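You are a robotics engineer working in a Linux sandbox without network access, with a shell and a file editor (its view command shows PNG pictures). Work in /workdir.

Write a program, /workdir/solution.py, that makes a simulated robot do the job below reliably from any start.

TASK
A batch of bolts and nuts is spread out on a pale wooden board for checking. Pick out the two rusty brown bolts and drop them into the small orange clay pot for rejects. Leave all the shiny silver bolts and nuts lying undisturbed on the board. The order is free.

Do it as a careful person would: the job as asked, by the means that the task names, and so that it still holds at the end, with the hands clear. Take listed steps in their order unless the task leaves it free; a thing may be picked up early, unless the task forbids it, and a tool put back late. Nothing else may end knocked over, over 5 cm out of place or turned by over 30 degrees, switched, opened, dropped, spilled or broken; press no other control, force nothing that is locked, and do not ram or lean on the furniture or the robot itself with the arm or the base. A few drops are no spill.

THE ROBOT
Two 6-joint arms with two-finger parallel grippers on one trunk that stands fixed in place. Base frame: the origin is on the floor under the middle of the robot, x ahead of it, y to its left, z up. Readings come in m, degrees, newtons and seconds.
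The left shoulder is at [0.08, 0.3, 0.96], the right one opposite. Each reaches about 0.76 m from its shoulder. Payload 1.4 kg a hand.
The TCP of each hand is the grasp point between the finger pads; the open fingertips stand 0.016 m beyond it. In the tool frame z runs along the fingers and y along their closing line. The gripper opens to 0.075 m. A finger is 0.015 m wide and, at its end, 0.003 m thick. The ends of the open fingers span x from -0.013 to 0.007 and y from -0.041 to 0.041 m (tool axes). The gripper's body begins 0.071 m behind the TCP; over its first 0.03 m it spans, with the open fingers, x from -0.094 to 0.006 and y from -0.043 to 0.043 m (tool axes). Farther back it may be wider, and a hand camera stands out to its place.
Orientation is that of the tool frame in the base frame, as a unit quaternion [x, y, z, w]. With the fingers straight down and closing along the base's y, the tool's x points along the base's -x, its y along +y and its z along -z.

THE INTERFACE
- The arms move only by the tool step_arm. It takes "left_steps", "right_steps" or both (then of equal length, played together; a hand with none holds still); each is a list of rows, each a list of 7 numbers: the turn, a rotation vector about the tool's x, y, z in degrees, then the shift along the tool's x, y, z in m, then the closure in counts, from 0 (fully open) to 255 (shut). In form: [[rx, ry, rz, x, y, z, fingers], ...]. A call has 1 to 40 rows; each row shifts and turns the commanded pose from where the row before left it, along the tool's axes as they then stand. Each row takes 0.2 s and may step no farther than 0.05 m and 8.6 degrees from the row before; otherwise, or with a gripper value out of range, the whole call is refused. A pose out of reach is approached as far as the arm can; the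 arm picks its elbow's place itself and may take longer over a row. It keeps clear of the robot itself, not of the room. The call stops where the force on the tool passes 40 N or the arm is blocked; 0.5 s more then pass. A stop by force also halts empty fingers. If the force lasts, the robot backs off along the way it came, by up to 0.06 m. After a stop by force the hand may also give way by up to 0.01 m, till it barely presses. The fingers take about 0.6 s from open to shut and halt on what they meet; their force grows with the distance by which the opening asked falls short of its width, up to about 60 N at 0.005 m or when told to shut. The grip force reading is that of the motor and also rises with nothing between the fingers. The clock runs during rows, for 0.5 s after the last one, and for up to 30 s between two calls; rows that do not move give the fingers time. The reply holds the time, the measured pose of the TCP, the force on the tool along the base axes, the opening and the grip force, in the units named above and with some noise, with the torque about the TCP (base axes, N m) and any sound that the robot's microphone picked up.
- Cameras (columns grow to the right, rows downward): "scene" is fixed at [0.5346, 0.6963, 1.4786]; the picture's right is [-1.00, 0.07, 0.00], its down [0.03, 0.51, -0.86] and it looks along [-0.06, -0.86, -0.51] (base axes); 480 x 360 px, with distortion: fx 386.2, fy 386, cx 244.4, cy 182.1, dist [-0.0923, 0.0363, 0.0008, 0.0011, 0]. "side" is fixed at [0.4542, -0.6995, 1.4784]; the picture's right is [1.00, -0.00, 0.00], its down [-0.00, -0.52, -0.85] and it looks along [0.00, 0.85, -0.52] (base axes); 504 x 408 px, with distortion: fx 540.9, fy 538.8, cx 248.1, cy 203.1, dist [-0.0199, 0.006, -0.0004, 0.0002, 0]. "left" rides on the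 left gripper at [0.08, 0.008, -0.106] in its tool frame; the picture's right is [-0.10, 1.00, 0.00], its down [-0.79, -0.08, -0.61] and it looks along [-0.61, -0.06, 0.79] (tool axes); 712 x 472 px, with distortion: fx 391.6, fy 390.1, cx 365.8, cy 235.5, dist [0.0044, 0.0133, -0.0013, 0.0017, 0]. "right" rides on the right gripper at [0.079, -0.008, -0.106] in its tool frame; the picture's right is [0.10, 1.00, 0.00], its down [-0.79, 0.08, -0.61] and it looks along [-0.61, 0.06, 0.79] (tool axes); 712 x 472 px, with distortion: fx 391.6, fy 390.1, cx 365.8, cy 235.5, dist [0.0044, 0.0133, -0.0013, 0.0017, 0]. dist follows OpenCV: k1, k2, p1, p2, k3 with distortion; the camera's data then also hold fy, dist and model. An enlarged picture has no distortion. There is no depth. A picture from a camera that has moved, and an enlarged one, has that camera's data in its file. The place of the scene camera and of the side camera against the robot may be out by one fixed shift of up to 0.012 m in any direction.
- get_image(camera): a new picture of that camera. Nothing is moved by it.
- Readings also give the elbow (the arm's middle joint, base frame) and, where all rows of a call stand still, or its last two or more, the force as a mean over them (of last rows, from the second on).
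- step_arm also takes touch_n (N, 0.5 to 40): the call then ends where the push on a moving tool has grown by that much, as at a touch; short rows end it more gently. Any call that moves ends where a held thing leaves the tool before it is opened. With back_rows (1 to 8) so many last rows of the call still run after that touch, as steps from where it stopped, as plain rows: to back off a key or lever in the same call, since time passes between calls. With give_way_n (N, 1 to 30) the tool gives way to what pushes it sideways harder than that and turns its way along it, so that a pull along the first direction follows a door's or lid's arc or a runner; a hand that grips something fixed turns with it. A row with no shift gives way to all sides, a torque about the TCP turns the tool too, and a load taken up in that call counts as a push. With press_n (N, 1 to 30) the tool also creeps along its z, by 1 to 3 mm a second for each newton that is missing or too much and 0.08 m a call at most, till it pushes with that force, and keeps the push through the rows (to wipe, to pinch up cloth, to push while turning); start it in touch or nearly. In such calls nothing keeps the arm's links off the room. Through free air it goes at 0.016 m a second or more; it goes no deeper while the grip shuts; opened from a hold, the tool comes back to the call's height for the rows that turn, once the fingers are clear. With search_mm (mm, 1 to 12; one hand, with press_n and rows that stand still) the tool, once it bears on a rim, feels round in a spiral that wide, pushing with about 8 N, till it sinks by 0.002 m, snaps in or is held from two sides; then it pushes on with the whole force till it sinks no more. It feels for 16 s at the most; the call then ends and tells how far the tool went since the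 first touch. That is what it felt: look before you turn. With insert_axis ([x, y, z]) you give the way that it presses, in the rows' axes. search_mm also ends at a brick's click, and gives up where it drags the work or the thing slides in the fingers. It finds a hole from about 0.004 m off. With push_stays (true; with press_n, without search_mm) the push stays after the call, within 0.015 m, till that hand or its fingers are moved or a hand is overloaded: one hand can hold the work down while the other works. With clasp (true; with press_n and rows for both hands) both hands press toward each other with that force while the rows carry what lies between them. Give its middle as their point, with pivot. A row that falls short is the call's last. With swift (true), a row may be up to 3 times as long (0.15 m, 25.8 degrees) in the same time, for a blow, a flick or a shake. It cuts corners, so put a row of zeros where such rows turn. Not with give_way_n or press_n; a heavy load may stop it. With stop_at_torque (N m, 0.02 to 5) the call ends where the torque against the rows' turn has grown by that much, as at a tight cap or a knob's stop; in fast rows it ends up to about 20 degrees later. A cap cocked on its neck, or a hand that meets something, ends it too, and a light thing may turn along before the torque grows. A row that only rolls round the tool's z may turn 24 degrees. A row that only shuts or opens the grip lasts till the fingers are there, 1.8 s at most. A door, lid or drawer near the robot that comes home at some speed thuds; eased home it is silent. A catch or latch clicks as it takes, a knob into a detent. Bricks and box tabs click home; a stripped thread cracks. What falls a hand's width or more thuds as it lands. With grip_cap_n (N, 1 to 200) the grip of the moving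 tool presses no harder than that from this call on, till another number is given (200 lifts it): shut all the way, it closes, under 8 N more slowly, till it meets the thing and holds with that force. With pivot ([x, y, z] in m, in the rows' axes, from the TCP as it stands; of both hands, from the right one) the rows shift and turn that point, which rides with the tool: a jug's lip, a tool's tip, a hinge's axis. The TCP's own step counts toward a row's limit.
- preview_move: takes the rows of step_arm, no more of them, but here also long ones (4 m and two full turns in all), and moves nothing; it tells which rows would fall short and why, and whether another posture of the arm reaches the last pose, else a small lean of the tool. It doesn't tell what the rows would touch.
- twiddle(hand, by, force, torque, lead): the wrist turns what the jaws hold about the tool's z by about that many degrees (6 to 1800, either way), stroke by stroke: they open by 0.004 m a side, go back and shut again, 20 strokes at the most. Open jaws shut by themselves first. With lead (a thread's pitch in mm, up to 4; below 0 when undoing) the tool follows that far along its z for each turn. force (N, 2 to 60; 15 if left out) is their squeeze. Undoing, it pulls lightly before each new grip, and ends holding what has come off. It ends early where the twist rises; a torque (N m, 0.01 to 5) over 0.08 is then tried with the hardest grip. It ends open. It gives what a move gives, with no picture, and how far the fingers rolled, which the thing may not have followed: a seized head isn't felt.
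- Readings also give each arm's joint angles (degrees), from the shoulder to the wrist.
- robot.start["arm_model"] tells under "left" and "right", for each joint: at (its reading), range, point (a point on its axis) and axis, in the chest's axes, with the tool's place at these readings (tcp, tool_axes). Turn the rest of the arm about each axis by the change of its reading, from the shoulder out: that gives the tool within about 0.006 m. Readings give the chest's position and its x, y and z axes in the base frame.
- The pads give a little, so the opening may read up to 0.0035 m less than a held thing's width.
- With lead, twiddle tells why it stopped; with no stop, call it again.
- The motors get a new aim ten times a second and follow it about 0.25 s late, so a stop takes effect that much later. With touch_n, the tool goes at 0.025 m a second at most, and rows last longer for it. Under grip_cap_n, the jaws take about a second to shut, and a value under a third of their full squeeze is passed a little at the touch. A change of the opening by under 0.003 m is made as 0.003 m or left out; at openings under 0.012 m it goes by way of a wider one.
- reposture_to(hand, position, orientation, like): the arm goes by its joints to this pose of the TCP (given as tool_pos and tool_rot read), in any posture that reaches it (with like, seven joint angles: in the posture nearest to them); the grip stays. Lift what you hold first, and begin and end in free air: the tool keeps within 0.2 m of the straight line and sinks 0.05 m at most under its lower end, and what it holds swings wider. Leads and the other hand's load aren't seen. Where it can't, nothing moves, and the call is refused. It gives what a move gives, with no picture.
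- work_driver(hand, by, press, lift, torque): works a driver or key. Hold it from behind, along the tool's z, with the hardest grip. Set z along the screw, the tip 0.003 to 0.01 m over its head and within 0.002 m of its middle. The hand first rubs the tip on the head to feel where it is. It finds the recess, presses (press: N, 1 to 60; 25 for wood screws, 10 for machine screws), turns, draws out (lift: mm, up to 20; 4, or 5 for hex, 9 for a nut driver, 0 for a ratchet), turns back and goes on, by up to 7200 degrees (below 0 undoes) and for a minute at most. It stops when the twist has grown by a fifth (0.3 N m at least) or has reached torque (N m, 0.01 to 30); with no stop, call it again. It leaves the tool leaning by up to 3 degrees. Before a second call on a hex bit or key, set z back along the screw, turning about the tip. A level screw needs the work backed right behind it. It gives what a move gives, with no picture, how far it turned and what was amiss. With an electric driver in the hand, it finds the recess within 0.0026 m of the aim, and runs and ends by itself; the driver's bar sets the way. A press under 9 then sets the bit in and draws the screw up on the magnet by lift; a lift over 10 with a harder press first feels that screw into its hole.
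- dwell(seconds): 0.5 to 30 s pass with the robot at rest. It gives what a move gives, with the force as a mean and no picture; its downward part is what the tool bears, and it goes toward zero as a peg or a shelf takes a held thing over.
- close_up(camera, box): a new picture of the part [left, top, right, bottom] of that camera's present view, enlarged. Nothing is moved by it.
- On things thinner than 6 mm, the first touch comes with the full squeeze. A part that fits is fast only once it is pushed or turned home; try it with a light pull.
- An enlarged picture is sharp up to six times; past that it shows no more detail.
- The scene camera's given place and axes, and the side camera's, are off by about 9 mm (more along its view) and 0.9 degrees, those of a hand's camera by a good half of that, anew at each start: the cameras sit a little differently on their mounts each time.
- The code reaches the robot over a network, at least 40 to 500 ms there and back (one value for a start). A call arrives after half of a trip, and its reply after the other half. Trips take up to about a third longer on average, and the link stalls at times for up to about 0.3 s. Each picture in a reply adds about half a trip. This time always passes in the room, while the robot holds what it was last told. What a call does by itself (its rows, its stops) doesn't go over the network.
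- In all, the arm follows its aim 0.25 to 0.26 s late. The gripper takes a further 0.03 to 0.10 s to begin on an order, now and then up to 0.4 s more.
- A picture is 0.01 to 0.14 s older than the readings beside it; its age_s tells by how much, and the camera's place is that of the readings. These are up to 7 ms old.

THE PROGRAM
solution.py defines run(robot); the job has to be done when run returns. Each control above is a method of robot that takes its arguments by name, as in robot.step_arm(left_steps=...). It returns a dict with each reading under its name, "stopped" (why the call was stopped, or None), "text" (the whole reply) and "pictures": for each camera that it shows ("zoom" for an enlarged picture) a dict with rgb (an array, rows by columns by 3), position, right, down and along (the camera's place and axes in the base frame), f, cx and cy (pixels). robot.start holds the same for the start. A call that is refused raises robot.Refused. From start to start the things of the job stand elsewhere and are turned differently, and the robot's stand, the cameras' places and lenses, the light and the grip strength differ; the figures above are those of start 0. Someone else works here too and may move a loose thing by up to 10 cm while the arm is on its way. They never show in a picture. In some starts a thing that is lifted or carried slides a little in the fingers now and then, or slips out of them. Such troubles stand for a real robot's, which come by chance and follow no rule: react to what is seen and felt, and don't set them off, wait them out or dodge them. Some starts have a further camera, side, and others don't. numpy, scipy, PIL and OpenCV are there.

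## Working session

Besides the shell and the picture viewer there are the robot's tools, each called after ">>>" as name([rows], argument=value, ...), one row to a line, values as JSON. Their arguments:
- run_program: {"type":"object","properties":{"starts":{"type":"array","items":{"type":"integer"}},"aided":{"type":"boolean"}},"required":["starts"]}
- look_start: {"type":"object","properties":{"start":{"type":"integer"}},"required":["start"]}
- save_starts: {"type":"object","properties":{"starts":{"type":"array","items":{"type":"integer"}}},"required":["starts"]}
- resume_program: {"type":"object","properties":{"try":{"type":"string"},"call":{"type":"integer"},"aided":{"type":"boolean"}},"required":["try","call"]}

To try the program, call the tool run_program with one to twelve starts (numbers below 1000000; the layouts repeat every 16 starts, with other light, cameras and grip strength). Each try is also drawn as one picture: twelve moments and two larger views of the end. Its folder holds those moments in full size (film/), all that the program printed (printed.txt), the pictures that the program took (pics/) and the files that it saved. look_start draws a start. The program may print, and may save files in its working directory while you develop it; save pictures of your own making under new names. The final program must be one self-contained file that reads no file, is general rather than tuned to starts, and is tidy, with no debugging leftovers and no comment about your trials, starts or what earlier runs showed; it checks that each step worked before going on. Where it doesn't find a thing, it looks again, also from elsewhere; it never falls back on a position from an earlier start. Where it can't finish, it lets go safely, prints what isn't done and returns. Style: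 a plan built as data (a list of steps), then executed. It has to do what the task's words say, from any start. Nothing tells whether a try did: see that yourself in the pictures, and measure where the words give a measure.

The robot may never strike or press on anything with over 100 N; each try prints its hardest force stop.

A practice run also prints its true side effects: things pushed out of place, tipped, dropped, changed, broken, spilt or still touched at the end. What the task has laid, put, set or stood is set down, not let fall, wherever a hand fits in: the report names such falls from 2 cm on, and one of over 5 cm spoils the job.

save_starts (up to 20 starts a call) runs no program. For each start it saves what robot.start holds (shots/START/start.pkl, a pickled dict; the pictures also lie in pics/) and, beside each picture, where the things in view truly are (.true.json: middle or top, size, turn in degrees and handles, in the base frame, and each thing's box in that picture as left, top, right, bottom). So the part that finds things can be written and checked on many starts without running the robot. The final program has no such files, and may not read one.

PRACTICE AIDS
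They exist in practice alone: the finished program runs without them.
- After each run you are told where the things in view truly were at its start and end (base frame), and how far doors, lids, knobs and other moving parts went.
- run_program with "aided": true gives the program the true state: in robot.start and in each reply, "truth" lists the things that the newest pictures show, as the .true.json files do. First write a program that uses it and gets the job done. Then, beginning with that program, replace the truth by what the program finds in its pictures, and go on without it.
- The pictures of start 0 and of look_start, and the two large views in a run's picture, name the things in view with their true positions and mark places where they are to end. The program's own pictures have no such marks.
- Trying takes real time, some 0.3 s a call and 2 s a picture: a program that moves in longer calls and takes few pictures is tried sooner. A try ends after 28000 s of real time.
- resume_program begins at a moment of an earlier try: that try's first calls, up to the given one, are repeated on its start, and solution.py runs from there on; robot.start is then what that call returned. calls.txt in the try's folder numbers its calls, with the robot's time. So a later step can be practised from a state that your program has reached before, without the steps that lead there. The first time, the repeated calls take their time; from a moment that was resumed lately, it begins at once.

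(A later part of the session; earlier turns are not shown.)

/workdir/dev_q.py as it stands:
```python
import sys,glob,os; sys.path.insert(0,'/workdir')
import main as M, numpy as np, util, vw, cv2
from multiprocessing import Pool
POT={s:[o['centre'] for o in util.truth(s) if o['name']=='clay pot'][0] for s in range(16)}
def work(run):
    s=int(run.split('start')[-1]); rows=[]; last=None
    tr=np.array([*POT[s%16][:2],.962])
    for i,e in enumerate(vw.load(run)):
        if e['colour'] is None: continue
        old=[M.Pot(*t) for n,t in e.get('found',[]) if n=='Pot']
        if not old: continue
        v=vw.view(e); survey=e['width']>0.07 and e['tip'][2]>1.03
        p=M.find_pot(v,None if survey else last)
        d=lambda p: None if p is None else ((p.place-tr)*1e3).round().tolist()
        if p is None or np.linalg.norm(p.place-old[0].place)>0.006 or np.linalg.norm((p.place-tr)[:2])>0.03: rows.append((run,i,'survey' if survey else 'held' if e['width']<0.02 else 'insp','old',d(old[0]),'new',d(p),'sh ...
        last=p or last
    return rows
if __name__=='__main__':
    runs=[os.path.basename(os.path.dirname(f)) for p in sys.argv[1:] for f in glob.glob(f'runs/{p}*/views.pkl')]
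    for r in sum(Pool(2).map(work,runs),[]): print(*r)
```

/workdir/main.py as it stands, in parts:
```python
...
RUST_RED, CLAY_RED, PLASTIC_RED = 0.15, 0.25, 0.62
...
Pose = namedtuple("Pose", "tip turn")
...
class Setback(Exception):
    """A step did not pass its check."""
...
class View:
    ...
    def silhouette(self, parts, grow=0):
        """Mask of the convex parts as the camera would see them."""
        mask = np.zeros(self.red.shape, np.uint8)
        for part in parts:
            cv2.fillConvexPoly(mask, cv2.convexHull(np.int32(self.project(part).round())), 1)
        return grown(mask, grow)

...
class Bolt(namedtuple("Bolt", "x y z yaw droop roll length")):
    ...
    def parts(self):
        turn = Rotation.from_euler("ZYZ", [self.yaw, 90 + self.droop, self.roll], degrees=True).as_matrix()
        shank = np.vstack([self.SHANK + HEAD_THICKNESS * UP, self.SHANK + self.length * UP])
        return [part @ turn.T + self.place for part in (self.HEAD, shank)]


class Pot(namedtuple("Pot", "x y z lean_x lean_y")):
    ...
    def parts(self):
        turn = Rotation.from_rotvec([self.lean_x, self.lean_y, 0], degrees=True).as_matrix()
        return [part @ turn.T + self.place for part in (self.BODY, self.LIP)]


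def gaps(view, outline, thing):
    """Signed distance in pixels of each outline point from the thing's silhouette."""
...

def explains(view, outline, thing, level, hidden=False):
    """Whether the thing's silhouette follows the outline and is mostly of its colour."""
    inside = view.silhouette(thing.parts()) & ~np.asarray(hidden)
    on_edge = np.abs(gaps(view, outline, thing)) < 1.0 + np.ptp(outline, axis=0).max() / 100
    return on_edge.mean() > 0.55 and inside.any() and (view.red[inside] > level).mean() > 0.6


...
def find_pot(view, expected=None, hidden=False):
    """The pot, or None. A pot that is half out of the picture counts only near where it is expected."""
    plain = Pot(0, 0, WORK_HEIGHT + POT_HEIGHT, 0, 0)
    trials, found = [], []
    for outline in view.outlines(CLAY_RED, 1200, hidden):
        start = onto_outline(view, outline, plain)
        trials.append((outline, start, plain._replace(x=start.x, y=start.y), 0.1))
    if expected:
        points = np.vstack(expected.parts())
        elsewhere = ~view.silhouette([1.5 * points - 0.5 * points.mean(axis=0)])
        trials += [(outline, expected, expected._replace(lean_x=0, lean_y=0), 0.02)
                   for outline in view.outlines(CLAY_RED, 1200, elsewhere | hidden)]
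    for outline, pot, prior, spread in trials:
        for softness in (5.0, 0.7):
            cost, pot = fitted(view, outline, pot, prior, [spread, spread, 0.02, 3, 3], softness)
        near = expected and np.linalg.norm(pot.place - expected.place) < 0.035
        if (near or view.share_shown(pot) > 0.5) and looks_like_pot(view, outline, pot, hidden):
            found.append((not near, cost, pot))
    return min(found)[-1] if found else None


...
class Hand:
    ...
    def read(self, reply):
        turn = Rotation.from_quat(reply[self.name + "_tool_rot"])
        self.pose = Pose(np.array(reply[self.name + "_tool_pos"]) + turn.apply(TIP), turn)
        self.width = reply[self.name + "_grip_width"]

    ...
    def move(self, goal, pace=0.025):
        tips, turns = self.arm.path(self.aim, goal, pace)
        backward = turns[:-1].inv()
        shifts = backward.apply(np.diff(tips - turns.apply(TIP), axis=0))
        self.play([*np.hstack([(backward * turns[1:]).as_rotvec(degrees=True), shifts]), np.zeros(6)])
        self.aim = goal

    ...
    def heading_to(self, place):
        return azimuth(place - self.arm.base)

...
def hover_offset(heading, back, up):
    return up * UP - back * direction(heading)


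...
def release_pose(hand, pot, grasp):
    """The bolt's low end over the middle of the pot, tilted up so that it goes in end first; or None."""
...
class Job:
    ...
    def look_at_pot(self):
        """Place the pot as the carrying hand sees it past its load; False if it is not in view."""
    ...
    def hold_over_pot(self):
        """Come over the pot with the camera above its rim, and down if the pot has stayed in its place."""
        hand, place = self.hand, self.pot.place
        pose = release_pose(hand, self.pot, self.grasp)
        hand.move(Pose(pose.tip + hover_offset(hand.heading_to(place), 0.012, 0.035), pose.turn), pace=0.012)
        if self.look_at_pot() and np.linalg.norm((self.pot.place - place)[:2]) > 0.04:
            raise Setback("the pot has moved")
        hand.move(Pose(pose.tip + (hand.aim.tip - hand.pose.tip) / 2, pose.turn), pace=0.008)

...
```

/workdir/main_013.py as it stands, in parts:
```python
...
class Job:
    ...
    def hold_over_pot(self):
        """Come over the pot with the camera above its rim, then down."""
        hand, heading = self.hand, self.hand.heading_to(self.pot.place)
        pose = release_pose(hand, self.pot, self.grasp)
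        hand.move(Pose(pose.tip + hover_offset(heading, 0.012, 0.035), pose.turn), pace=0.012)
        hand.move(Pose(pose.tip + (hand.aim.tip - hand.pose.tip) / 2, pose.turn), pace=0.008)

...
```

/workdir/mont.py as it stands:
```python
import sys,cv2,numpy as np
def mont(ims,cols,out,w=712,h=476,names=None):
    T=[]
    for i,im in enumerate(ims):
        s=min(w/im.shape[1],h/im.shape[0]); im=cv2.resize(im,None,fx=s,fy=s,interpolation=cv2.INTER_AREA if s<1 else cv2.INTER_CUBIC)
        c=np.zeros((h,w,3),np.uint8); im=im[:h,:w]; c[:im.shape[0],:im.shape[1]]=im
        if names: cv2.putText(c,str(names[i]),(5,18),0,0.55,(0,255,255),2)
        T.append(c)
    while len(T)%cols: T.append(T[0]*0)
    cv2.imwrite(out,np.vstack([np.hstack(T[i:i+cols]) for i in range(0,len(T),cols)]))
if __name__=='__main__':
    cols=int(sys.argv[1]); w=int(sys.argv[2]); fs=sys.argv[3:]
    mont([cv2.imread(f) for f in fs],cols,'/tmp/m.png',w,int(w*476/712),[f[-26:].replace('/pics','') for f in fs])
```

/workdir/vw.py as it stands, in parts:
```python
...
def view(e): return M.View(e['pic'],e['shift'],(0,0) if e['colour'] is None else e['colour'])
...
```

```bash
cd /workdir && python3 - <<'EOF'
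s=open('main.py').read()
def rep(a,b):
    global s
    assert s.count(a)==1,(s.count(a),a)
    s=s.replace(a,b)
rep('''def explains(view, outline, thing, level, hidden=False):
    """Whether the thing's silhouette follows the outline and is mostly of its colour."""
    inside = view.silhouette(thing.parts()) & ~np.asarray(hidden)
    on_edge = np.abs(gaps(view, outline, thing)) < 1.0 + np.ptp(outline, axis=0).max() / 100
    return on_edge.mean() > 0.55 and inside.any() and (view.red[inside] > level).mean() > 0.6
''','''def share_filled(view, thing, level, hidden):
    """The share of the thing's silhouette that is redder than level."""
    inside = view.silhouette(thing.parts()) & ~np.asarray(hidden)
    return (view.red[inside] > level).sum() / max(inside.sum(), 1)


def explains(view, outline, thing, level, hidden):
    """Whether the thing's silhouette follows the outline and is mostly of its colour."""
    on_edge = np.abs(gaps(view, outline, thing)) < 1.0 + np.ptp(outline, axis=0).max() / 100
    return on_edge.mean() > 0.55 and share_filled(view, thing, level, hidden) > 0.6
''')
rep('''            found.append((not near, cost, pot))''','''            found.append((not near, cost - 150 * share_filled(view, pot, CLAY_RED, hidden), pot))''')
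rep('''        """Come over the pot with the camera above its rim, and down if the pot has stayed in its place."""
        hand, place = self.hand, self.pot.place
        pose = release_pose(hand, self.pot, self.grasp)
        hand.move(Pose(pose.tip + hover_offset(hand.heading_to(place), 0.012, 0.035), pose.turn), pace=0.012)
        if self.look_at_pot() and np.linalg.norm((self.pot.place - place)[:2]) > 0.04:
            raise Setback("the pot has moved")
''','''        """Come over the pot with the camera above its rim, then down."""
        hand, heading = self.hand, self.hand.heading_to(self.pot.place)
        pose = release_pose(hand, self.pot, self.grasp)
        hand.move(Pose(pose.tip + hover_offset(heading, 0.012, 0.035), pose.turn), pace=0.012)
''')
open('main.py','w').write(s)
EOF
python3 -m py_compile main.py && time python3 dev_q.py 011 012 014 | cut -c1-150 | head -40
```

```text
012_start200004 36 survey old [28.0, -22.0, 38.0] new [28.0, -22.0, 38.0] share 1.00
014_start4010 18 held old [10.0, 3.0, -11.0] new None share 0.75
014_start4010 19 held old [-6.0, 23.0, -14.0] new [9.0, 2.0, -10.0] share 0.75
014_start4010 30 held old [5.0, 3.0, -6.0] new None share 0.75
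014_start4010 31 held old [-1.0, 4.0, -9.0] new [5.0, 5.0, -6.0] share 0.75
014_start2001 13 held old [8.0, -1.0, 9.0] new [0.0, -1.0, 7.0] share 0.75
real	0m9.766s
user	0m18.440s
sys	0m0.475s
```

```bash
cd /workdir && python3 - <<'EOF'
import ast,re,collections
src=open('main.py').read(); t=ast.parse(src)
words=collections.Counter(re.findall(r'[A-Za-z_]\w*',src))
for n in ast.walk(t):
    if isinstance(n,(ast.FunctionDef,ast.ClassDef)) and words[n.name]<2: print('unused def',n.name)
    if isinstance(n,ast.Name) and isinstance(n.ctx,ast.Store) and words[n.id]<2: print('unused',n.id,n.lineno)
    if isinstance(n,ast.FunctionDef):
        names=collections.Counter(x.id for x in ast.walk(n) if isinstance(x,ast.Name) and isinstance(x.ctx,ast.Load))
        for x in ast.walk(n):
            if isinstance(x,ast.Name) and isinstance(x.ctx,ast.Store) and not names[x.id] and x.id!='_': print('local unused',n.name,x.id)
        for a in n.args.args:
            if not names[a.arg]: print('arg unused',n.name,a.arg)
for i,l in enumerate(src.split('\n'),1):
    if len(l)>118: print('long',i,len(l))
print(len(src.split('\n')))
EOF
grep -n "#" main.py | cut -c1-130; cp main.py solution.py
```

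```text
unused def run
arg unused calibrate self
long 742 120
966
16:# The job
18:MAX_DETOURS = 12            # failed checks and hand-overs, after which it gives up
19:WORK_HEIGHT = 0.88          # rough height of a workbench; the pictures refine it
21:# The things
23:HEAD_RISE = 0.0099          # middle of a lying bolt's head above its support
26:# The hand; all poses are those of the fingertips' corner on the camera's side
33:HOVER = (0.007, 0.045)      # how far behind and above a grasp the fingers are lined up
35:# Redness above that of the bench
38:# Viewpoints as (azimuth toward the other arm, radius from the shoulder, height, tilt)
56:# ---------------------------------------------------------------- geometry
151:# ---------------------------------------------------------------- seeing
441:# ---------------------------------------------------------------- moving
509:        unanswered = np.clip(self.pose.tip[2] - self.aim.tip[2], -0.012, 0)    # slack in the joints
545:# ---------------------------------------------------------------- choosing poses
653:# ---------------------------------------------------------------- the job
662:        self.spot = None            # where a held bolt can be laid down
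663:        self.failures = []          # (hand, pose) of picks that came to nothing
672:    # Plans
704:    # Looking around
769:    # Picking
844:    # Delivering
927:    # Recovering
```

>>> run_program(starts=[7003,7013,7022,7035,7047,7053,7064,7076,7090,7105,7118,7131])

```text
start 7003: the program ran to its end; ended at 124 s after 80 calls; force stops 0; side effects: none; picture: runs/015_start7003/film.png
truly, at the start (base frame, m): scrap bolt middle [0.6, -0.097, 0.906], turned 0.0 degrees; clay pot middle [0.575, -0.337, 0.921], turned 21.0 degrees; scrap bolt middle [0.63, -0.177, 0.906], turned 0.0 degrees; hex bolt middle [0.594, -0.137, 0.905], turned 0.0 degrees; hex bolt middle [0.583, -0.057, 0.904], turned 0.0 degrees; hex bolt middle [0.627, -0.207, 0.905], turned -1.0 degrees; hex bolt middle [0.635, -0.12, 0.903], turned 0.0 degrees; hex bolt middle [0.636, -0.048, 0.903], turned 0.0 degrees; hex bolt middle [0.58, -0.218, 0.904], turned -3.0 degrees; hex nut middle [0.64, -0.097, 0.904], turned 0.0 degrees; hex nut middle [0.547, -0.177, 0.905], turned 0.0 degrees; sign board middle [0.59, -0.137, 0.889], turned 90.0 degrees; wood block middle [0.775, 0.25, 0.925], turned -85.0 degrees; battery pack middle [0.83, -0.3, 0.911], turned 8.0 degrees; yellow sponge middle [0.8, 0.475, 0.9]
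truly, at the end (base frame, m): scrap bolt middle [0.588, -0.337, 0.912], turned 69.0 degrees; clay pot middle [0.575, -0.337, 0.921], turned 21.0 degrees; scrap bolt middle [0.568, -0.335, 0.914], turned -155.0 degrees; hex bolt middle [0.594, -0.137, 0.905], turned 0.0 degrees; hex bolt middle [0.583, -0.057, 0.904], turned 0.0 degrees; hex bolt middle [0.627, -0.207, 0.905], turned -1.0 degrees; hex bolt middle [0.636, -0.12, 0.903], turned 0.0 degrees; hex bolt middle [0.637, -0.048, 0.903], turned 0.0 degrees; hex bolt middle [0.58, -0.218, 0.904], turned -3.0 degrees; hex nut middle [0.64, -0.097, 0.904], turned 0.0 degrees; hex nut middle [0.547, -0.177, 0.905], turned 0.0 degrees; sign board middle [0.59, -0.137, 0.889], turned 90.0 degrees; wood block middle [0.775, 0.25, 0.925], turned -85.0 degrees; cordless drill chuck middle [0.768, -0.096, 1.107], turned to 0.0 degrees (shut 0.0, open 360.0)
truly, parts that move: cordless drill chuck turns from 0 (shut) to 360 (open) degrees: 0 at the start, 0 to 0 on the way, 0 at the end; cordless drill trigger slides from 0 (shut) to 8 (open) mm: -0 at the start, -0 to -0 on the way, -0 at the end; deck screw slides from 0 (shut) to 27 (open) mm: 0 at the start, 0 to 0 on the way, 0 at the end
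Done: the rusty bolts are in the pot.

start 7013: the program ran to its end; ended at 277 s after 170 calls; force stops 0; side effects: none; picture: runs/015_start7013/film.png
truly, at the start (base frame, m): scrap bolt middle [0.65, 0.117, 0.906], turned 0.0 degrees; clay pot middle [0.608, -0.235, 0.921], turned 147.0 degrees; scrap bolt middle [0.68, 0.037, 0.906], turned 0.0 degrees; hex bolt middle [0.644, 0.077, 0.905], turned 0.0 degrees; hex bolt middle [0.633, 0.157, 0.904], turned 0.0 degrees; hex bolt middle [0.677, 0.007, 0.905], turned -1.0 degrees; hex bolt middle [0.685, 0.094, 0.903], turned 0.0 degrees; hex bolt middle [0.686, 0.166, 0.903], turned 0.0 degrees; hex bolt middle [0.63, -0.004, 0.904], turned -3.0 degrees; hex nut middle [0.69, 0.117, 0.904], turned 0.0 degrees; hex nut middle [0.597, 0.037, 0.905], turned 0.0 degrees; sign board middle [0.64, 0.077, 0.889], turned 90.0 degrees; wood block middle [0.825, 0.2, 0.925], turned -85.0 degrees
truly, at the end (base frame, m): scrap bolt middle [0.616, -0.223, 0.912], turned 126.0 degrees; clay pot middle [0.608, -0.235, 0.921], turned 147.0 degrees; scrap bolt middle [0.595, -0.231, 0.916], turned -139.0 degrees; hex bolt middle [0.644, 0.077, 0.905], turned 0.0 degrees; hex bolt middle [0.633, 0.157, 0.904], turned 0.0 degrees; hex bolt middle [0.677, 0.007, 0.905], turned -1.0 degrees; hex bolt middle [0.686, 0.094, 0.903], turned 0.0 degrees; hex bolt middle [0.687, 0.166, 0.903], turned 0.0 degrees; hex bolt middle [0.63, -0.004, 0.904], turned -3.0 degrees; hex nut middle [0.69, 0.117, 0.904], turned 0.0 degrees; hex nut middle [0.597, 0.037, 0.905], turned 0.0 degrees; sign board middle [0.64, 0.077, 0.889], turned 90.0 degrees
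truly, parts that move: cordless drill chuck turns from 0 (shut) to 360 (open) degrees: 0 at the start, 0 to 0 on the way, 0 at the end; cordless drill trigger slides from 0 (shut) to 8 (open) mm: -0 at the start, -0 to -0 on the way, -0 at the end; deck screw slides from 0 (shut) to 27 (open) mm: 0 at the start, 0 to 0 on the way, 0 at the end
centre_over_pot: the pot is not under the bolt
centre_over_pot: the pot is not under the bolt
Done: the rusty bolts are in the pot.

start 7022: the program ran to its end; ended at 178 s after 118 calls; force stops 0; side effects: none; picture: runs/015_start7022/film.png
truly, at the start (base frame, m): scrap bolt middle [0.6, 0.088, 0.906], turned 0.0 degrees; clay pot middle [0.549, -0.301, 0.921], turned -50.0 degrees; scrap bolt middle [0.63, 0.008, 0.906], turned 0.0 degrees; hex bolt middle [0.594, 0.048, 0.905], turned 0.0 degrees; hex bolt middle [0.583, 0.128, 0.904], turned 0.0 degrees; hex bolt middle [0.627, -0.022, 0.905], turned -1.0 degrees; hex bolt middle [0.635, 0.065, 0.903], turned 0.0 degrees; hex bolt middle [0.636, 0.137, 0.903], turned 0.0 degrees; hex bolt middle [0.58, -0.033, 0.904], turned -3.0 degrees; hex nut middle [0.64, 0.088, 0.904], turned 0.0 degrees; hex nut middle [0.547, 0.008, 0.905], turned 0.0 degrees; sign board middle [0.59, 0.048, 0.889], turned 90.0 degrees; wood block middle [0.775, 0.3, 0.925], turned -85.0 degrees; screw board middle [0.6, -0.65, 0.918], turned -90.0 degrees; battery pack middle [0.83, -0.25, 0.911], turned 8.0 degrees
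truly, at the end (base frame, m): scrap bolt middle [0.557, -0.3, 0.912], turned 12.0 degrees; clay pot middle [0.549, -0.301, 0.921], turned -50.0 degrees; scrap bolt middle [0.546, -0.285, 0.918], turned 161.0 degrees; hex bolt middle [0.594, 0.048, 0.905], turned 0.0 degrees; hex bolt middle [0.583, 0.128, 0.904], turned 0.0 degrees; hex bolt middle [0.627, -0.022, 0.905], turned -1.0 degrees; hex bolt middle [0.636, 0.065, 0.903], turned 0.0 degrees; hex bolt middle [0.637, 0.137, 0.903], turned 0.0 degrees; hex bolt middle [0.58, -0.033, 0.904], turned -3.0 degrees; hex nut middle [0.64, 0.088, 0.904], turned 0.0 degrees; hex nut middle [0.547, 0.008, 0.905], turned 0.0 degrees; sign board middle [0.59, 0.048, 0.889], turned 90.0 degrees; wood block middle [0.775, 0.3, 0.925], turned -85.0 degrees; cordless drill chuck middle [0.768, -0.046, 1.107], turned to 0.0 degrees (shut 0.0, open 360.0)
truly, parts that move: deck screw slides from 0 (shut) to 27 (open) mm: 0 at the start, 0 to 0 on the way, 0 at the end; cordless drill chuck turns from 0 (shut) to 360 (open) degrees: 0 at the start, 0 to 0 on the way, 0 at the end; cordless drill trigger slides from 0 (shut) to 8 (open) mm: -0 at the start, -0 to -0 on the way, -0 at the end
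Done: the rusty bolts are in the pot.

start 7035: the program ran to its end; ended at 123 s after 84 calls; force stops 0; side effects: none; picture: runs/015_start7035/film.png
truly, at the start (base frame, m): scrap bolt middle [0.6, -0.097, 0.906], turned 0.0 degrees; clay pot middle [0.575, -0.337, 0.921], turned 21.0 degrees; scrap bolt middle [0.63, -0.177, 0.906], turned 0.0 degrees; hex bolt middle [0.594, -0.137, 0.905], turned 0.0 degrees; hex bolt middle [0.583, -0.057, 0.904], turned 0.0 degrees; hex bolt middle [0.627, -0.207, 0.905], turned -1.0 degrees; hex bolt middle [0.635, -0.12, 0.903], turned 0.0 degrees; hex bolt middle [0.636, -0.048, 0.903], turned 0.0 degrees; hex bolt middle [0.58, -0.218, 0.904], turned -3.0 degrees; hex nut middle [0.64, -0.097, 0.904], turned 0.0 degrees; hex nut middle [0.547, -0.177, 0.905], turned 0.0 degrees; sign board middle [0.59, -0.137, 0.889], turned 90.0 degrees; wood block middle [0.775, 0.25, 0.925], turned -85.0 degrees; battery pack middle [0.83, -0.3, 0.911], turned 8.0 degrees; yellow sponge middle [0.8, 0.475, 0.9]; screw board middle [0.6, -0.7, 0.918], turned -90.0 degrees
truly, at the end (base frame, m): scrap bolt middle [0.583, -0.349, 0.913], turned -50.0 degrees; clay pot middle [0.575, -0.338, 0.921], turned 20.0 degrees; scrap bolt middle [0.559, -0.334, 0.918], turned 173.0 degrees; hex bolt middle [0.594, -0.137, 0.905], turned 0.0 degrees; hex bolt middle [0.583, -0.057, 0.904], turned 0.0 degrees; hex bolt middle [0.627, -0.207, 0.905], turned -1.0 degrees; hex bolt middle [0.636, -0.12, 0.903], turned 0.0 degrees; hex bolt middle [0.637, -0.048, 0.903], turned 0.0 degrees; hex bolt middle [0.58, -0.218, 0.904], turned -3.0 degrees; hex nut middle [0.64, -0.097, 0.904], turned 0.0 degrees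; hex nut middle [0.547, -0.177, 0.905], turned 0.0 degrees; sign board middle [0.59, -0.137, 0.889], turned 90.0 degrees; wood block middle [0.775, 0.25, 0.925], turned -85.0 degrees; cordless drill chuck middle [0.768, -0.096, 1.107], turned to 0.0 degrees (shut 0.0, open 360.0)
truly, parts that move: cordless drill chuck turns from 0 (shut) to 360 (open) degrees: 0 at the start, 0 to 0 on the way, 0 at the end; cordless drill trigger slides from 0 (shut) to 8 (open) mm: -0 at the start, -0 to -0 on the way, -0 at the end; deck screw slides from 0 (shut) to 27 (open) mm: 0 at the start, 0 to 0 on the way, 0 at the end
Done: the rusty bolts are in the pot.

start 7047: the program ran to its end; ended at 150 s after 90 calls; force stops 0; side effects: none; picture: runs/015_start7047/film.png
truly, at the start (base frame, m): scrap bolt middle [0.6, 0.066, 0.906], turned 0.0 degrees; clay pot middle [0.589, -0.281, 0.921], turned -106.0 degrees; scrap bolt middle [0.63, -0.014, 0.906], turned 0.0 degrees; hex bolt middle [0.594, 0.026, 0.905], turned 0.0 degrees; hex bolt middle [0.583, 0.106, 0.904], turned 0.0 degrees; hex bolt middle [0.627, -0.044, 0.905], turned -1.0 degrees; hex bolt middle [0.635, 0.043, 0.903], turned 0.0 degrees; hex bolt middle [0.636, 0.115, 0.903], turned 0.0 degrees; hex bolt middle [0.58, -0.055, 0.904], turned -3.0 degrees; hex nut middle [0.64, 0.066, 0.904], turned 0.0 degrees; hex nut middle [0.547, -0.014, 0.905], turned 0.0 degrees; sign board middle [0.59, 0.026, 0.889], turned 90.0 degrees; wood block middle [0.775, 0.3, 0.925], turned -85.0 degrees; screw board middle [0.6, -0.65, 0.918], turned -90.0 degrees; battery pack middle [0.83, -0.25, 0.911], turned 8.0 degrees
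truly, at the end (base frame, m): scrap bolt middle [0.594, -0.274, 0.909], turned -10.0 degrees; clay pot middle [0.589, -0.281, 0.921], turned -106.0 degrees; scrap bolt middle [0.589, -0.295, 0.917], turned -125.0 degrees; hex bolt middle [0.594, 0.026, 0.905], turned 0.0 degrees; hex bolt middle [0.583, 0.106, 0.904], turned 0.0 degrees; hex bolt middle [0.627, -0.044, 0.905], turned -1.0 degrees; hex bolt middle [0.636, 0.043, 0.903], turned 0.0 degrees; hex bolt middle [0.637, 0.115, 0.903], turned 0.0 degrees; hex bolt middle [0.58, -0.055, 0.904], turned -3.0 degrees; hex nut middle [0.64, 0.066, 0.904], turned 0.0 degrees; hex nut middle [0.547, -0.014, 0.905], turned 0.0 degrees; sign board middle [0.59, 0.026, 0.889], turned 90.0 degrees; wood block middle [0.775, 0.3, 0.925], turned -85.0 degrees; cordless drill chuck middle [0.768, -0.046, 1.107], turned to 0.0 degrees (shut 0.0, open 360.0)
truly, parts that move: deck screw slides from 0 (shut) to 27 (open) mm: 0 at the start, 0 to 0 on the way, 0 at the end; cordless drill chuck turns from 0 (shut) to 360 (open) degrees: 0 at the start, 0 to 0 on the way, 0 at the end; cordless drill trigger slides from 0 (shut) to 8 (open) mm: -0 at the start, -0 to -0 on the way, -0 at the end
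Done: the rusty bolts are in the pot.

start 7053: the program ran to its end; ended at 153 s after 92 calls; force stops 0; side effects: none; picture: runs/015_start7053/film.png
truly, at the start (base frame, m): scrap bolt middle [0.6, -0.039, 0.906], turned 0.0 degrees; clay pot middle [0.53, -0.421, 0.921], turned 175.0 degrees; scrap bolt middle [0.63, -0.119, 0.906], turned 0.0 degrees; hex bolt middle [0.594, -0.079, 0.905], turned 0.0 degrees; hex bolt middle [0.583, 0.001, 0.904], turned 0.0 degrees; hex bolt middle [0.627, -0.149, 0.905], turned -1.0 degrees; hex bolt middle [0.635, -0.062, 0.903], turned 0.0 degrees; hex bolt middle [0.636, 0.01, 0.903], turned 0.0 degrees; hex bolt middle [0.58, -0.16, 0.904], turned -3.0 degrees; hex nut middle [0.64, -0.039, 0.904], turned 0.0 degrees; hex nut middle [0.547, -0.119, 0.905], turned 0.0 degrees; sign board middle [0.59, -0.079, 0.889], turned 90.0 degrees; deck screw middle [0.6, -0.57, 0.981], slid to 0.0 (shut 0.0, open 0.027); wood block middle [0.775, 0.3, 0.925], turned -85.0 degrees; screw board middle [0.6, -0.65, 0.918], turned -90.0 degrees; deck screw middle [0.6, -0.65, 0.981], slid to 0.0 (shut 0.0, open 0.027)
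truly, at the end (base frame, m): scrap bolt middle [0.533, -0.431, 0.91], turned 3.0 degrees; clay pot middle [0.529, -0.421, 0.921], turned 175.0 degrees; scrap bolt middle [0.536, -0.411, 0.916], turned 112.0 degrees; hex bolt middle [0.594, -0.079, 0.905], turned 0.0 degrees; hex bolt middle [0.583, 0.001, 0.904], turned 0.0 degrees; hex bolt middle [0.627, -0.149, 0.905], turned -1.0 degrees; hex bolt middle [0.635, -0.062, 0.903], turned 0.0 degrees; hex bolt middle [0.637, 0.01, 0.903], turned 0.0 degrees; hex bolt middle [0.58, -0.16, 0.904], turned -3.0 degrees; hex nut middle [0.64, -0.039, 0.904], turned 0.0 degrees; hex nut middle [0.547, -0.119, 0.905], turned 0.0 degrees; sign board middle [0.59, -0.079, 0.889], turned 90.0 degrees; deck screw middle [0.6, -0.57, 0.981], slid to 0.0 (shut 0.0, open 0.027); wood block middle [0.775, 0.3, 0.925], turned -85.0 degrees; cordless drill chuck middle [0.768, -0.046, 1.107], turned to 0.0 degrees (shut 0.0, open 360.0)
truly, parts that move: deck screw slides from 0 (shut) to 27 (open) mm: 0 at the start, 0 to 0 on the way, 0 at the end; cordless drill chuck turns from 0 (shut) to 360 (open) degrees: 0 at the start, 0 to 0 on the way, 0 at the end; cordless drill trigger slides from 0 (shut) to 8 (open) mm: -0 at the start, -0 to -0 on the way, -0 at the end
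Done: the rusty bolts are in the pot.

start 7064: the program ran to its end; ended at 140 s after 85 calls; force stops 0; side effects: none; picture: runs/015_start7064/film.png
truly, at the start (base frame, m): scrap bolt middle [0.553, 0.14, 0.906], turned 0.0 degrees; clay pot middle [0.569, -0.208, 0.921], turned 103.0 degrees; scrap bolt middle [0.583, 0.06, 0.906], turned 0.0 degrees; hex bolt middle [0.547, 0.1, 0.905], turned 0.0 degrees; hex bolt middle [0.536, 0.18, 0.904], turned 0.0 degrees; hex bolt middle [0.58, 0.03, 0.905], turned -1.0 degrees; hex bolt middle [0.588, 0.117, 0.903], turned 0.0 degrees; hex bolt middle [0.589, 0.189, 0.903], turned 0.0 degrees; hex bolt middle [0.533, 0.019, 0.904], turned -3.0 degrees; hex nut middle [0.593, 0.14, 0.904], turned 0.0 degrees; hex nut middle [0.5, 0.06, 0.905], turned 0.0 degrees; sign board middle [0.543, 0.1, 0.889], turned 90.0 degrees; wood block middle [0.775, 0.3, 0.925], turned -85.0 degrees; screw board middle [0.6, -0.65, 0.918], turned -90.0 degrees; battery pack middle [0.83, -0.25, 0.911], turned 8.0 degrees
truly, at the end (base frame, m): scrap bolt middle [0.565, -0.218, 0.912], turned -62.0 degrees; clay pot middle [0.569, -0.206, 0.921], turned 104.0 degrees; scrap bolt middle [0.585, -0.209, 0.917], turned 50.0 degrees; hex bolt middle [0.547, 0.1, 0.905], turned 0.0 degrees; hex bolt middle [0.536, 0.18, 0.904], turned 0.0 degrees; hex bolt middle [0.58, 0.03, 0.905], turned -1.0 degrees; hex bolt middle [0.589, 0.117, 0.903], turned 0.0 degrees; hex bolt middle [0.59, 0.189, 0.903], turned 0.0 degrees; hex bolt middle [0.533, 0.019, 0.904], turned -3.0 degrees; hex nut middle [0.593, 0.14, 0.904], turned 0.0 degrees; hex nut middle [0.5, 0.06, 0.905], turned 0.0 degrees; sign board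 middle [0.543, 0.1, 0.889], turned 90.0 degrees; wood block middle [0.775, 0.3, 0.925], turned -85.0 degrees; cordless drill chuck middle [0.768, -0.046, 1.107], turned to 0.0 degrees (shut 0.0, open 360.0)
truly, parts that move: deck screw slides from 0 (shut) to 27 (open) mm: 0 at the start, 0 to 0 on the way, 0 at the end; cordless drill chuck turns from 0 (shut) to 360 (open) degrees: 0 at the start, 0 to 0 on the way, 0 at the end; cordless drill trigger slides from 0 (shut) to 8 (open) mm: -0 at the start, -0 to -0 on the way, -0 at the end
Done: the rusty bolts are in the pot.

start 7076: the program ran to its end; ended at 153 s after 87 calls; force stops 0; side effects: none; picture: runs/015_start7076/film.png
truly, at the start (base frame, m): scrap bolt middle [0.6, -0.007, 0.906], turned 0.0 degrees; clay pot middle [0.615, -0.407, 0.921], turned 107.0 degrees; scrap bolt middle [0.63, -0.087, 0.906], turned 0.0 degrees; hex bolt middle [0.594, -0.047, 0.905], turned 0.0 degrees; hex bolt middle [0.583, 0.033, 0.904], turned 0.0 degrees; hex bolt middle [0.627, -0.117, 0.905], turned -1.0 degrees; hex bolt middle [0.635, -0.03, 0.903], turned 0.0 degrees; hex bolt middle [0.636, 0.042, 0.903], turned 0.0 degrees; hex bolt middle [0.58, -0.128, 0.904], turned -3.0 degrees; hex nut middle [0.64, -0.007, 0.904], turned 0.0 degrees; hex nut middle [0.547, -0.087, 0.905], turned 0.0 degrees; sign board middle [0.59, -0.047, 0.889], turned 90.0 degrees; wood block middle [0.775, 0.2, 0.925], turned -85.0 degrees; yellow sponge middle [0.8, 0.425, 0.9]; deck screw middle [0.6, -0.67, 0.981], slid to 0.0 (shut 0.0, open 0.027); battery pack middle [0.83, -0.35, 0.911], turned 8.0 degrees
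truly, at the end (base frame, m): scrap bolt middle [0.616, -0.411, 0.91], turned -8.0 degrees; clay pot middle [0.615, -0.407, 0.921], turned 107.0 degrees; scrap bolt middle [0.622, -0.39, 0.919], turned 5.0 degrees; hex bolt middle [0.594, -0.047, 0.905], turned 0.0 degrees; hex bolt middle [0.583, 0.033, 0.904], turned 0.0 degrees; hex bolt middle [0.627, -0.117, 0.905], turned -1.0 degrees; hex bolt middle [0.636, -0.03, 0.903], turned 0.0 degrees; hex bolt middle [0.637, 0.042, 0.903], turned 0.0 degrees; hex bolt middle [0.58, -0.128, 0.904], turned -3.0 degrees; hex nut middle [0.64, -0.007, 0.904], turned 0.0 degrees; hex nut middle [0.547, -0.087, 0.905], turned 0.0 degrees; sign board middle [0.59, -0.047, 0.889], turned 90.0 degrees; cordless drill chuck middle [0.768, -0.146, 1.107], turned to 0.0 degrees (shut 0.0, open 360.0); wood block middle [0.775, 0.2, 0.925], turned -85.0 degrees
truly, parts that move: deck screw slides from 0 (shut) to 27 (open) mm: 0 at the start, 0 to 0 on the way, 0 at the end; cordless drill chuck turns from 0 (shut) to 360 (open) degrees: 0 at the start, 0 to 0 on the way, 0 at the end; cordless drill trigger slides from 0 (shut) to 8 (open) mm: -0 at the start, -0 to -0 on the way, -0 at the end
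Done: the rusty bolts are in the pot.

start 7090: the program ran to its end; ended at 151 s after 89 calls; force stops 0; side effects: none; picture: runs/015_start7090/film.png
truly, at the start (base frame, m): scrap bolt middle [0.6, -0.048, 0.906], turned 0.0 degrees; clay pot middle [0.583, -0.429, 0.921], turned 60.0 degrees; scrap bolt middle [0.63, -0.128, 0.906], turned 0.0 degrees; hex bolt middle [0.594, -0.088, 0.905], turned 0.0 degrees; hex bolt middle [0.583, -0.008, 0.904], turned 0.0 degrees; hex bolt middle [0.627, -0.158, 0.905], turned -1.0 degrees; hex bolt middle [0.635, -0.071, 0.903], turned 0.0 degrees; hex bolt middle [0.636, 0.001, 0.903], turned 0.0 degrees; hex bolt middle [0.58, -0.169, 0.904], turned -3.0 degrees; hex nut middle [0.64, -0.048, 0.904], turned 0.0 degrees; hex nut middle [0.547, -0.128, 0.905], turned 0.0 degrees; sign board middle [0.59, -0.088, 0.889], turned 90.0 degrees; wood block middle [0.775, 0.25, 0.925], turned -85.0 degrees; deck screw middle [0.6, -0.62, 0.981], slid to 0.0 (shut 0.0, open 0.027); battery pack middle [0.83, -0.3, 0.911], turned 8.0 degrees; yellow sponge middle [0.8, 0.475, 0.9]
truly, at the end (base frame, m): scrap bolt middle [0.582, -0.429, 0.904], turned 11.0 degrees; clay pot middle [0.583, -0.429, 0.921], turned 60.0 degrees; scrap bolt middle [0.576, -0.414, 0.918], turned 143.0 degrees; hex bolt middle [0.594, -0.088, 0.905], turned 0.0 degrees; hex bolt middle [0.583, -0.008, 0.904], turned 0.0 degrees; hex bolt middle [0.627, -0.158, 0.905], turned -1.0 degrees; hex bolt middle [0.636, -0.071, 0.903], turned 0.0 degrees; hex bolt middle [0.637, 0.001, 0.903], turned 0.0 degrees; hex bolt middle [0.58, -0.169, 0.904], turned -3.0 degrees; hex nut middle [0.64, -0.048, 0.904], turned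 0.0 degrees; hex nut middle [0.547, -0.128, 0.905], turned 0.0 degrees; sign board middle [0.59, -0.088, 0.889], turned 90.0 degrees; wood block middle [0.775, 0.25, 0.925], turned -85.0 degrees; cordless drill chuck middle [0.768, -0.096, 1.107], turned to 0.0 degrees (shut 0.0, open 360.0); deck screw middle [0.6, -0.62, 0.981], slid to 0.0 (shut 0.0, open 0.027)
truly, parts that move: deck screw slides from 0 (shut) to 27 (open) mm: 0 at the start, 0 to 0 on the way, 0 at the end; cordless drill chuck turns from 0 (shut) to 360 (open) degrees: 0 at the start, 0 to 0 on the way, 0 at the end; cordless drill trigger slides from 0 (shut) to 8 (open) mm: -0 at the start, -0 to -0 on the way, -0 at the end
Done: the rusty bolts are in the pot.

start 7105: the program ran to its end; ended at 174 s after 113 calls; force stops 0; side effects: none; picture: runs/015_start7105/film.png
truly, at the start (base frame, m): scrap bolt middle [0.6, 0.0, 0.906], turned 0.0 degrees; clay pot middle [0.56, -0.275, 0.921], turned 94.0 degrees; scrap bolt middle [0.63, -0.08, 0.906], turned 0.0 degrees; hex bolt middle [0.594, -0.04, 0.905], turned 0.0 degrees; hex bolt middle [0.583, 0.04, 0.904], turned 0.0 degrees; hex bolt middle [0.627, -0.11, 0.905], turned -1.0 degrees; hex bolt middle [0.635, -0.023, 0.903], turned 0.0 degrees; hex bolt middle [0.636, 0.049, 0.903], turned 0.0 degrees; hex bolt middle [0.58, -0.121, 0.904], turned -3.0 degrees; hex nut middle [0.64, 0.0, 0.904], turned 0.0 degrees; hex nut middle [0.547, -0.08, 0.905], turned 0.0 degrees; sign board middle [0.59, -0.04, 0.889], turned 90.0 degrees; wood block middle [0.775, 0.2, 0.925], turned -85.0 degrees; yellow sponge middle [0.8, 0.425, 0.9]; battery pack middle [0.83, -0.35, 0.911], turned 8.0 degrees
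truly, at the end (base frame, m): scrap bolt middle [0.544, -0.274, 0.913], turned -88.0 degrees; clay pot middle [0.559, -0.275, 0.921], turned 92.0 degrees; scrap bolt middle [0.563, -0.291, 0.918], turned -131.0 degrees; hex bolt middle [0.594, -0.04, 0.905], turned 0.0 degrees; hex bolt middle [0.583, 0.04, 0.904], turned 0.0 degrees; hex bolt middle [0.627, -0.11, 0.905], turned -1.0 degrees; hex bolt middle [0.636, -0.023, 0.903], turned 0.0 degrees; hex bolt middle [0.637, 0.049, 0.903], turned 0.0 degrees; hex bolt middle [0.58, -0.121, 0.904], turned -3.0 degrees; hex nut middle [0.64, 0.0, 0.904], turned 0.0 degrees; hex nut middle [0.547, -0.08, 0.905], turned 0.0 degrees; sign board middle [0.59, -0.04, 0.889], turned 90.0 degrees; cordless drill chuck middle [0.768, -0.146, 1.107], turned to 0.0 degrees (shut 0.0, open 360.0); wood block middle [0.775, 0.2, 0.925], turned -85.0 degrees
truly, parts that move: cordless drill chuck turns from 0 (shut) to 360 (open) degrees: 0 at the start, 0 to 0 on the way, 0 at the end; cordless drill trigger slides from 0 (shut) to 8 (open) mm: -0 at the start, -0 to -0 on the way, -0 at the end; deck screw slides from 0 (shut) to 27 (open) mm: 0 at the start, 0 to 0 on the way, 0 at the end
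Done: the rusty bolts are in the pot.

start 7118: the program ran to its end; ended at 126 s after 86 calls; force stops 0; side effects: none; picture: runs/015_start7118/film.png
truly, at the start (base frame, m): scrap bolt middle [0.6, 0.088, 0.906], turned 0.0 degrees; clay pot middle [0.549, -0.301, 0.921], turned -50.0 degrees; scrap bolt middle [0.63, 0.008, 0.906], turned 0.0 degrees; hex bolt middle [0.594, 0.048, 0.905], turned 0.0 degrees; hex bolt middle [0.583, 0.128, 0.904], turned 0.0 degrees; hex bolt middle [0.627, -0.022, 0.905], turned -1.0 degrees; hex bolt middle [0.635, 0.065, 0.903], turned 0.0 degrees; hex bolt middle [0.636, 0.137, 0.903], turned 0.0 degrees; hex bolt middle [0.58, -0.033, 0.904], turned -3.0 degrees; hex nut middle [0.64, 0.088, 0.904], turned 0.0 degrees; hex nut middle [0.547, 0.008, 0.905], turned 0.0 degrees; sign board middle [0.59, 0.048, 0.889], turned 90.0 degrees; wood block middle [0.775, 0.3, 0.925], turned -85.0 degrees; screw board middle [0.6, -0.65, 0.918], turned -90.0 degrees; battery pack middle [0.83, -0.25, 0.911], turned 8.0 degrees
truly, at the end (base frame, m): scrap bolt middle [0.549, -0.285, 0.913], turned 26.0 degrees; clay pot middle [0.549, -0.3, 0.921], turned -50.0 degrees; scrap bolt middle [0.542, -0.305, 0.914], turned 168.0 degrees; hex bolt middle [0.594, 0.048, 0.905], turned 0.0 degrees; hex bolt middle [0.583, 0.128, 0.904], turned 0.0 degrees; hex bolt middle [0.627, -0.022, 0.905], turned -1.0 degrees; hex bolt middle [0.637, 0.064, 0.903], turned 2.0 degrees; hex bolt middle [0.637, 0.137, 0.903], turned 0.0 degrees; hex bolt middle [0.58, -0.033, 0.904], turned -3.0 degrees; hex nut middle [0.64, 0.088, 0.904], turned 0.0 degrees; hex nut middle [0.547, 0.008, 0.905], turned 0.0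 degrees; sign board middle [0.59, 0.048, 0.889], turned 90.0 degrees; wood block middle [0.775, 0.3, 0.925], turned -85.0 degrees; cordless drill chuck middle [0.768, -0.046, 1.107], turned to 0.0 degrees (shut 0.0, open 360.0)
truly, parts that move: deck screw slides from 0 (shut) to 27 (open) mm: 0 at the start, 0 to 0 on the way, 0 at the end; cordless drill chuck turns from 0 (shut) to 360 (open) degrees: 0 at the start, 0 to 0 on the way, 0 at the end; cordless drill trigger slides from 0 (shut) to 8 (open) mm: -0 at the start, -0 to -0 on the way, -0 at the end
Done: the rusty bolts are in the pot.

start 7131: the program ran to its end; ended at 129 s after 82 calls; force stops 0; side effects: none; picture: runs/015_start7131/film.png
truly, at the start (base frame, m): scrap bolt middle [0.6, -0.097, 0.906], turned 0.0 degrees; clay pot middle [0.575, -0.337, 0.921], turned 21.0 degrees; scrap bolt middle [0.63, -0.177, 0.906], turned 0.0 degrees; hex bolt middle [0.594, -0.137, 0.905], turned 0.0 degrees; hex bolt middle [0.583, -0.057, 0.904], turned 0.0 degrees; hex bolt middle [0.627, -0.207, 0.905], turned -1.0 degrees; hex bolt middle [0.635, -0.12, 0.903], turned 0.0 degrees; hex bolt middle [0.636, -0.048, 0.903], turned 0.0 degrees; hex bolt middle [0.58, -0.218, 0.904], turned -3.0 degrees; hex nut middle [0.64, -0.097, 0.904], turned 0.0 degrees; hex nut middle [0.547, -0.177, 0.905], turned 0.0 degrees; sign board middle [0.59, -0.137, 0.889], turned 90.0 degrees; wood block middle [0.775, 0.25, 0.925], turned -85.0 degrees; deck screw middle [0.6, -0.62, 0.981], slid to 0.0 (shut 0.0, open 0.027); battery pack middle [0.83, -0.3, 0.911], turned 8.0 degrees; yellow sponge middle [0.8, 0.475, 0.9]
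truly, at the end (base frame, m): scrap bolt middle [0.566, -0.326, 0.912], turned -172.0 degrees; clay pot middle [0.575, -0.337, 0.921], turned 20.0 degrees; scrap bolt middle [0.566, -0.345, 0.916], turned 178.0 degrees; hex bolt middle [0.594, -0.137, 0.905], turned 0.0 degrees; hex bolt middle [0.583, -0.057, 0.904], turned 0.0 degrees; hex bolt middle [0.627, -0.207, 0.905], turned -1.0 degrees; hex bolt middle [0.636, -0.12, 0.903], turned 0.0 degrees; hex bolt middle [0.637, -0.048, 0.903], turned 0.0 degrees; hex bolt middle [0.58, -0.218, 0.904], turned -3.0 degrees; hex nut middle [0.64, -0.097, 0.904], turned 0.0 degrees; hex nut middle [0.547, -0.177, 0.905], turned 0.0 degrees; sign board middle [0.59, -0.137, 0.889], turned 90.0 degrees; wood block middle [0.775, 0.25, 0.925], turned -85.0 degrees; cordless drill chuck middle [0.768, -0.096, 1.107], turned to 0.0 degrees (shut 0.0, open 360.0); deck screw middle [0.6, -0.62, 0.981], slid to 0.0 (shut 0.0, open 0.027)
truly, parts that move: deck screw slides from 0 (shut) to 27 (open) mm: 0 at the start, 0 to 0 on the way, 0 at the end; cordless drill chuck turns from 0 (shut) to 360 (open) degrees: 0 at the start, 0 to 0 on the way, 0 at the end; cordless drill trigger slides from 0 (shut) to 8 (open) mm: -0 at the start, -0 to -0 on the way, -0 at the end
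Done: the rusty bolts are in the pot.
```

```bash
cd /workdir && ls runs/015_start7013/pics | grep png | tr '\n' ' '; echo; cut -c1-110 runs/015_start7013/calls.txt | grep -n -iE "image" | tr '\n' ';' | cut -c1-2500
```

```text
000_left.png 000_right.png 000_scene.png 000_side.png 003_left.png 006_left.png 009_right.png 012_right.png 014_left.png 016_right.png 020_left.png 024_left.png 027_left.png 039_left.png 043_left.png 048_left.png 062_left.png 065_right.png 069_right.png 073_right.png 076_right.png 089_right.png 092_right.png 095_right.png 100_right.png 102_left.png 106_left.png 110_left.png 113_left.png 126_left.png 129_left.png 134_left.png 148_left.png 150_right.png 154_right.png 157_right.png 163_right.png 177_right.png 181_right.png 183_right.png 187_right.png 189_left.png 192_right.png 194_left.png 196_right.png 199_left.png 201_right.png 203_left.png 
3:3 3.4 s get_image;5:5 5.5 s get_image;8:8 9.0 s get_image;10:10 11.1 s get_image;12:12 12.8 s get_image;14:14 15.1 s get_image;17:17 24.0 s get_image;20:20 29.8 s get_image;23:23 32.8 s get_image;32:32 47.3 s get_image;35:35 53.0 s get_image;39:39 60.5 s get_image;50:50 80.5 s get_image;52:52 84.5 s get_image;55:55 92.2 s get_image;58:58 98.4 s get_image;61:61 101.3 s get_image;71:71 115.1 s get_image;74:74 119.9 s get_image;76:76 121.4 s get_image;80:80 128.2 s get_image;82:82 132.2 s get_image;85:85 139.2 s get_image;88:88 144.0 s get_image;91:91 146.9 s get_image;102:102 163.4 s get_image;105:105 170.5 s get_image;109:109 178.0 s get_image;121:121 199.5 s get_image;123:123 203.3 s get_image;126:126 210.4 s get_image;129:129 216.1 s get_image;134:134 221.9 s get_image;147:147 239.2 s get_image;150:150 244.0 s get_image;152:152 245.8 s get_image;156:156 252.8 s get_image;158:158 256.8 s get_image;160:160 259.3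 s get_image;162:162 262.2 s get_image;164:164 266.6 s get_image;166:166 271.0 s get_image;168:168 274.1 s get_image;170:170 276.9 s get_image;
```

View /workdir/runs/015_start7013/film.png

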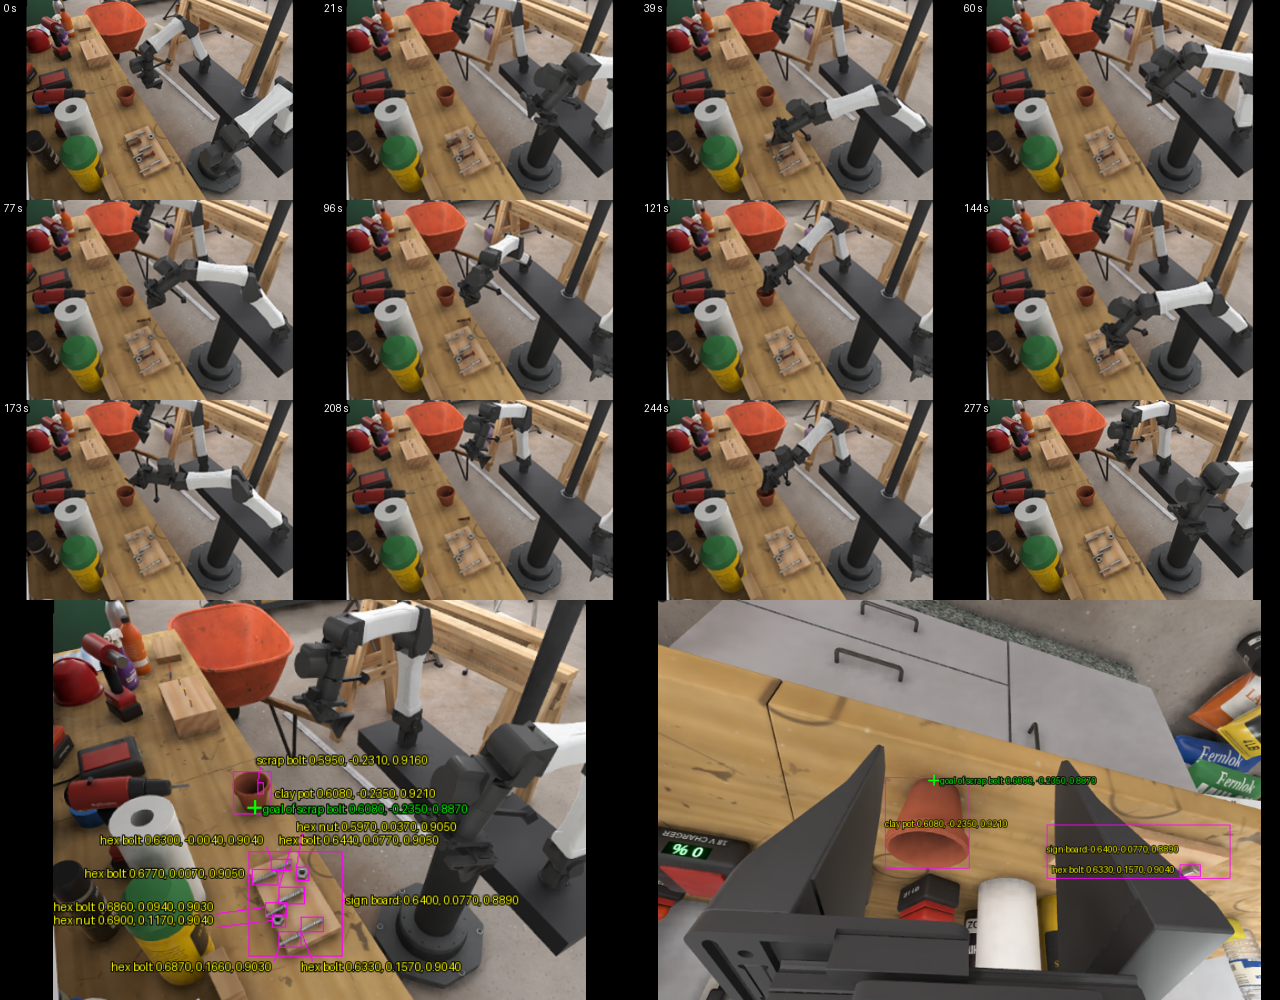

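```bash
cd /workdir && python3 - <<'EOF'
import cv2
from mont import mont
n=['039_left','043_left','126_left','129_left']
mont([cv2.imread(f'runs/015_start7013/pics/{k}.png')[:300] for k in n],2,'/tmp/m.png',712,300,n)
EOF
cat runs/015_start7013/pics/043_left.json | head -c 900
```

```text
{"position": [0.5256, -0.1398, 0.9309], "right": [0.6939, 0.7141, 0.0925], "down": [-0.451, 0.331, 0.8288], "along": [0.5613, -0.6168, 0.5518], "f": 391.6, "cx": 365.8, "cy": 235.5, "fy": 390.1, "dist": [0.0044, 0.0133, -0.0013, 0.0017, 0], "model": "radial", "age_s": 0.1}
```

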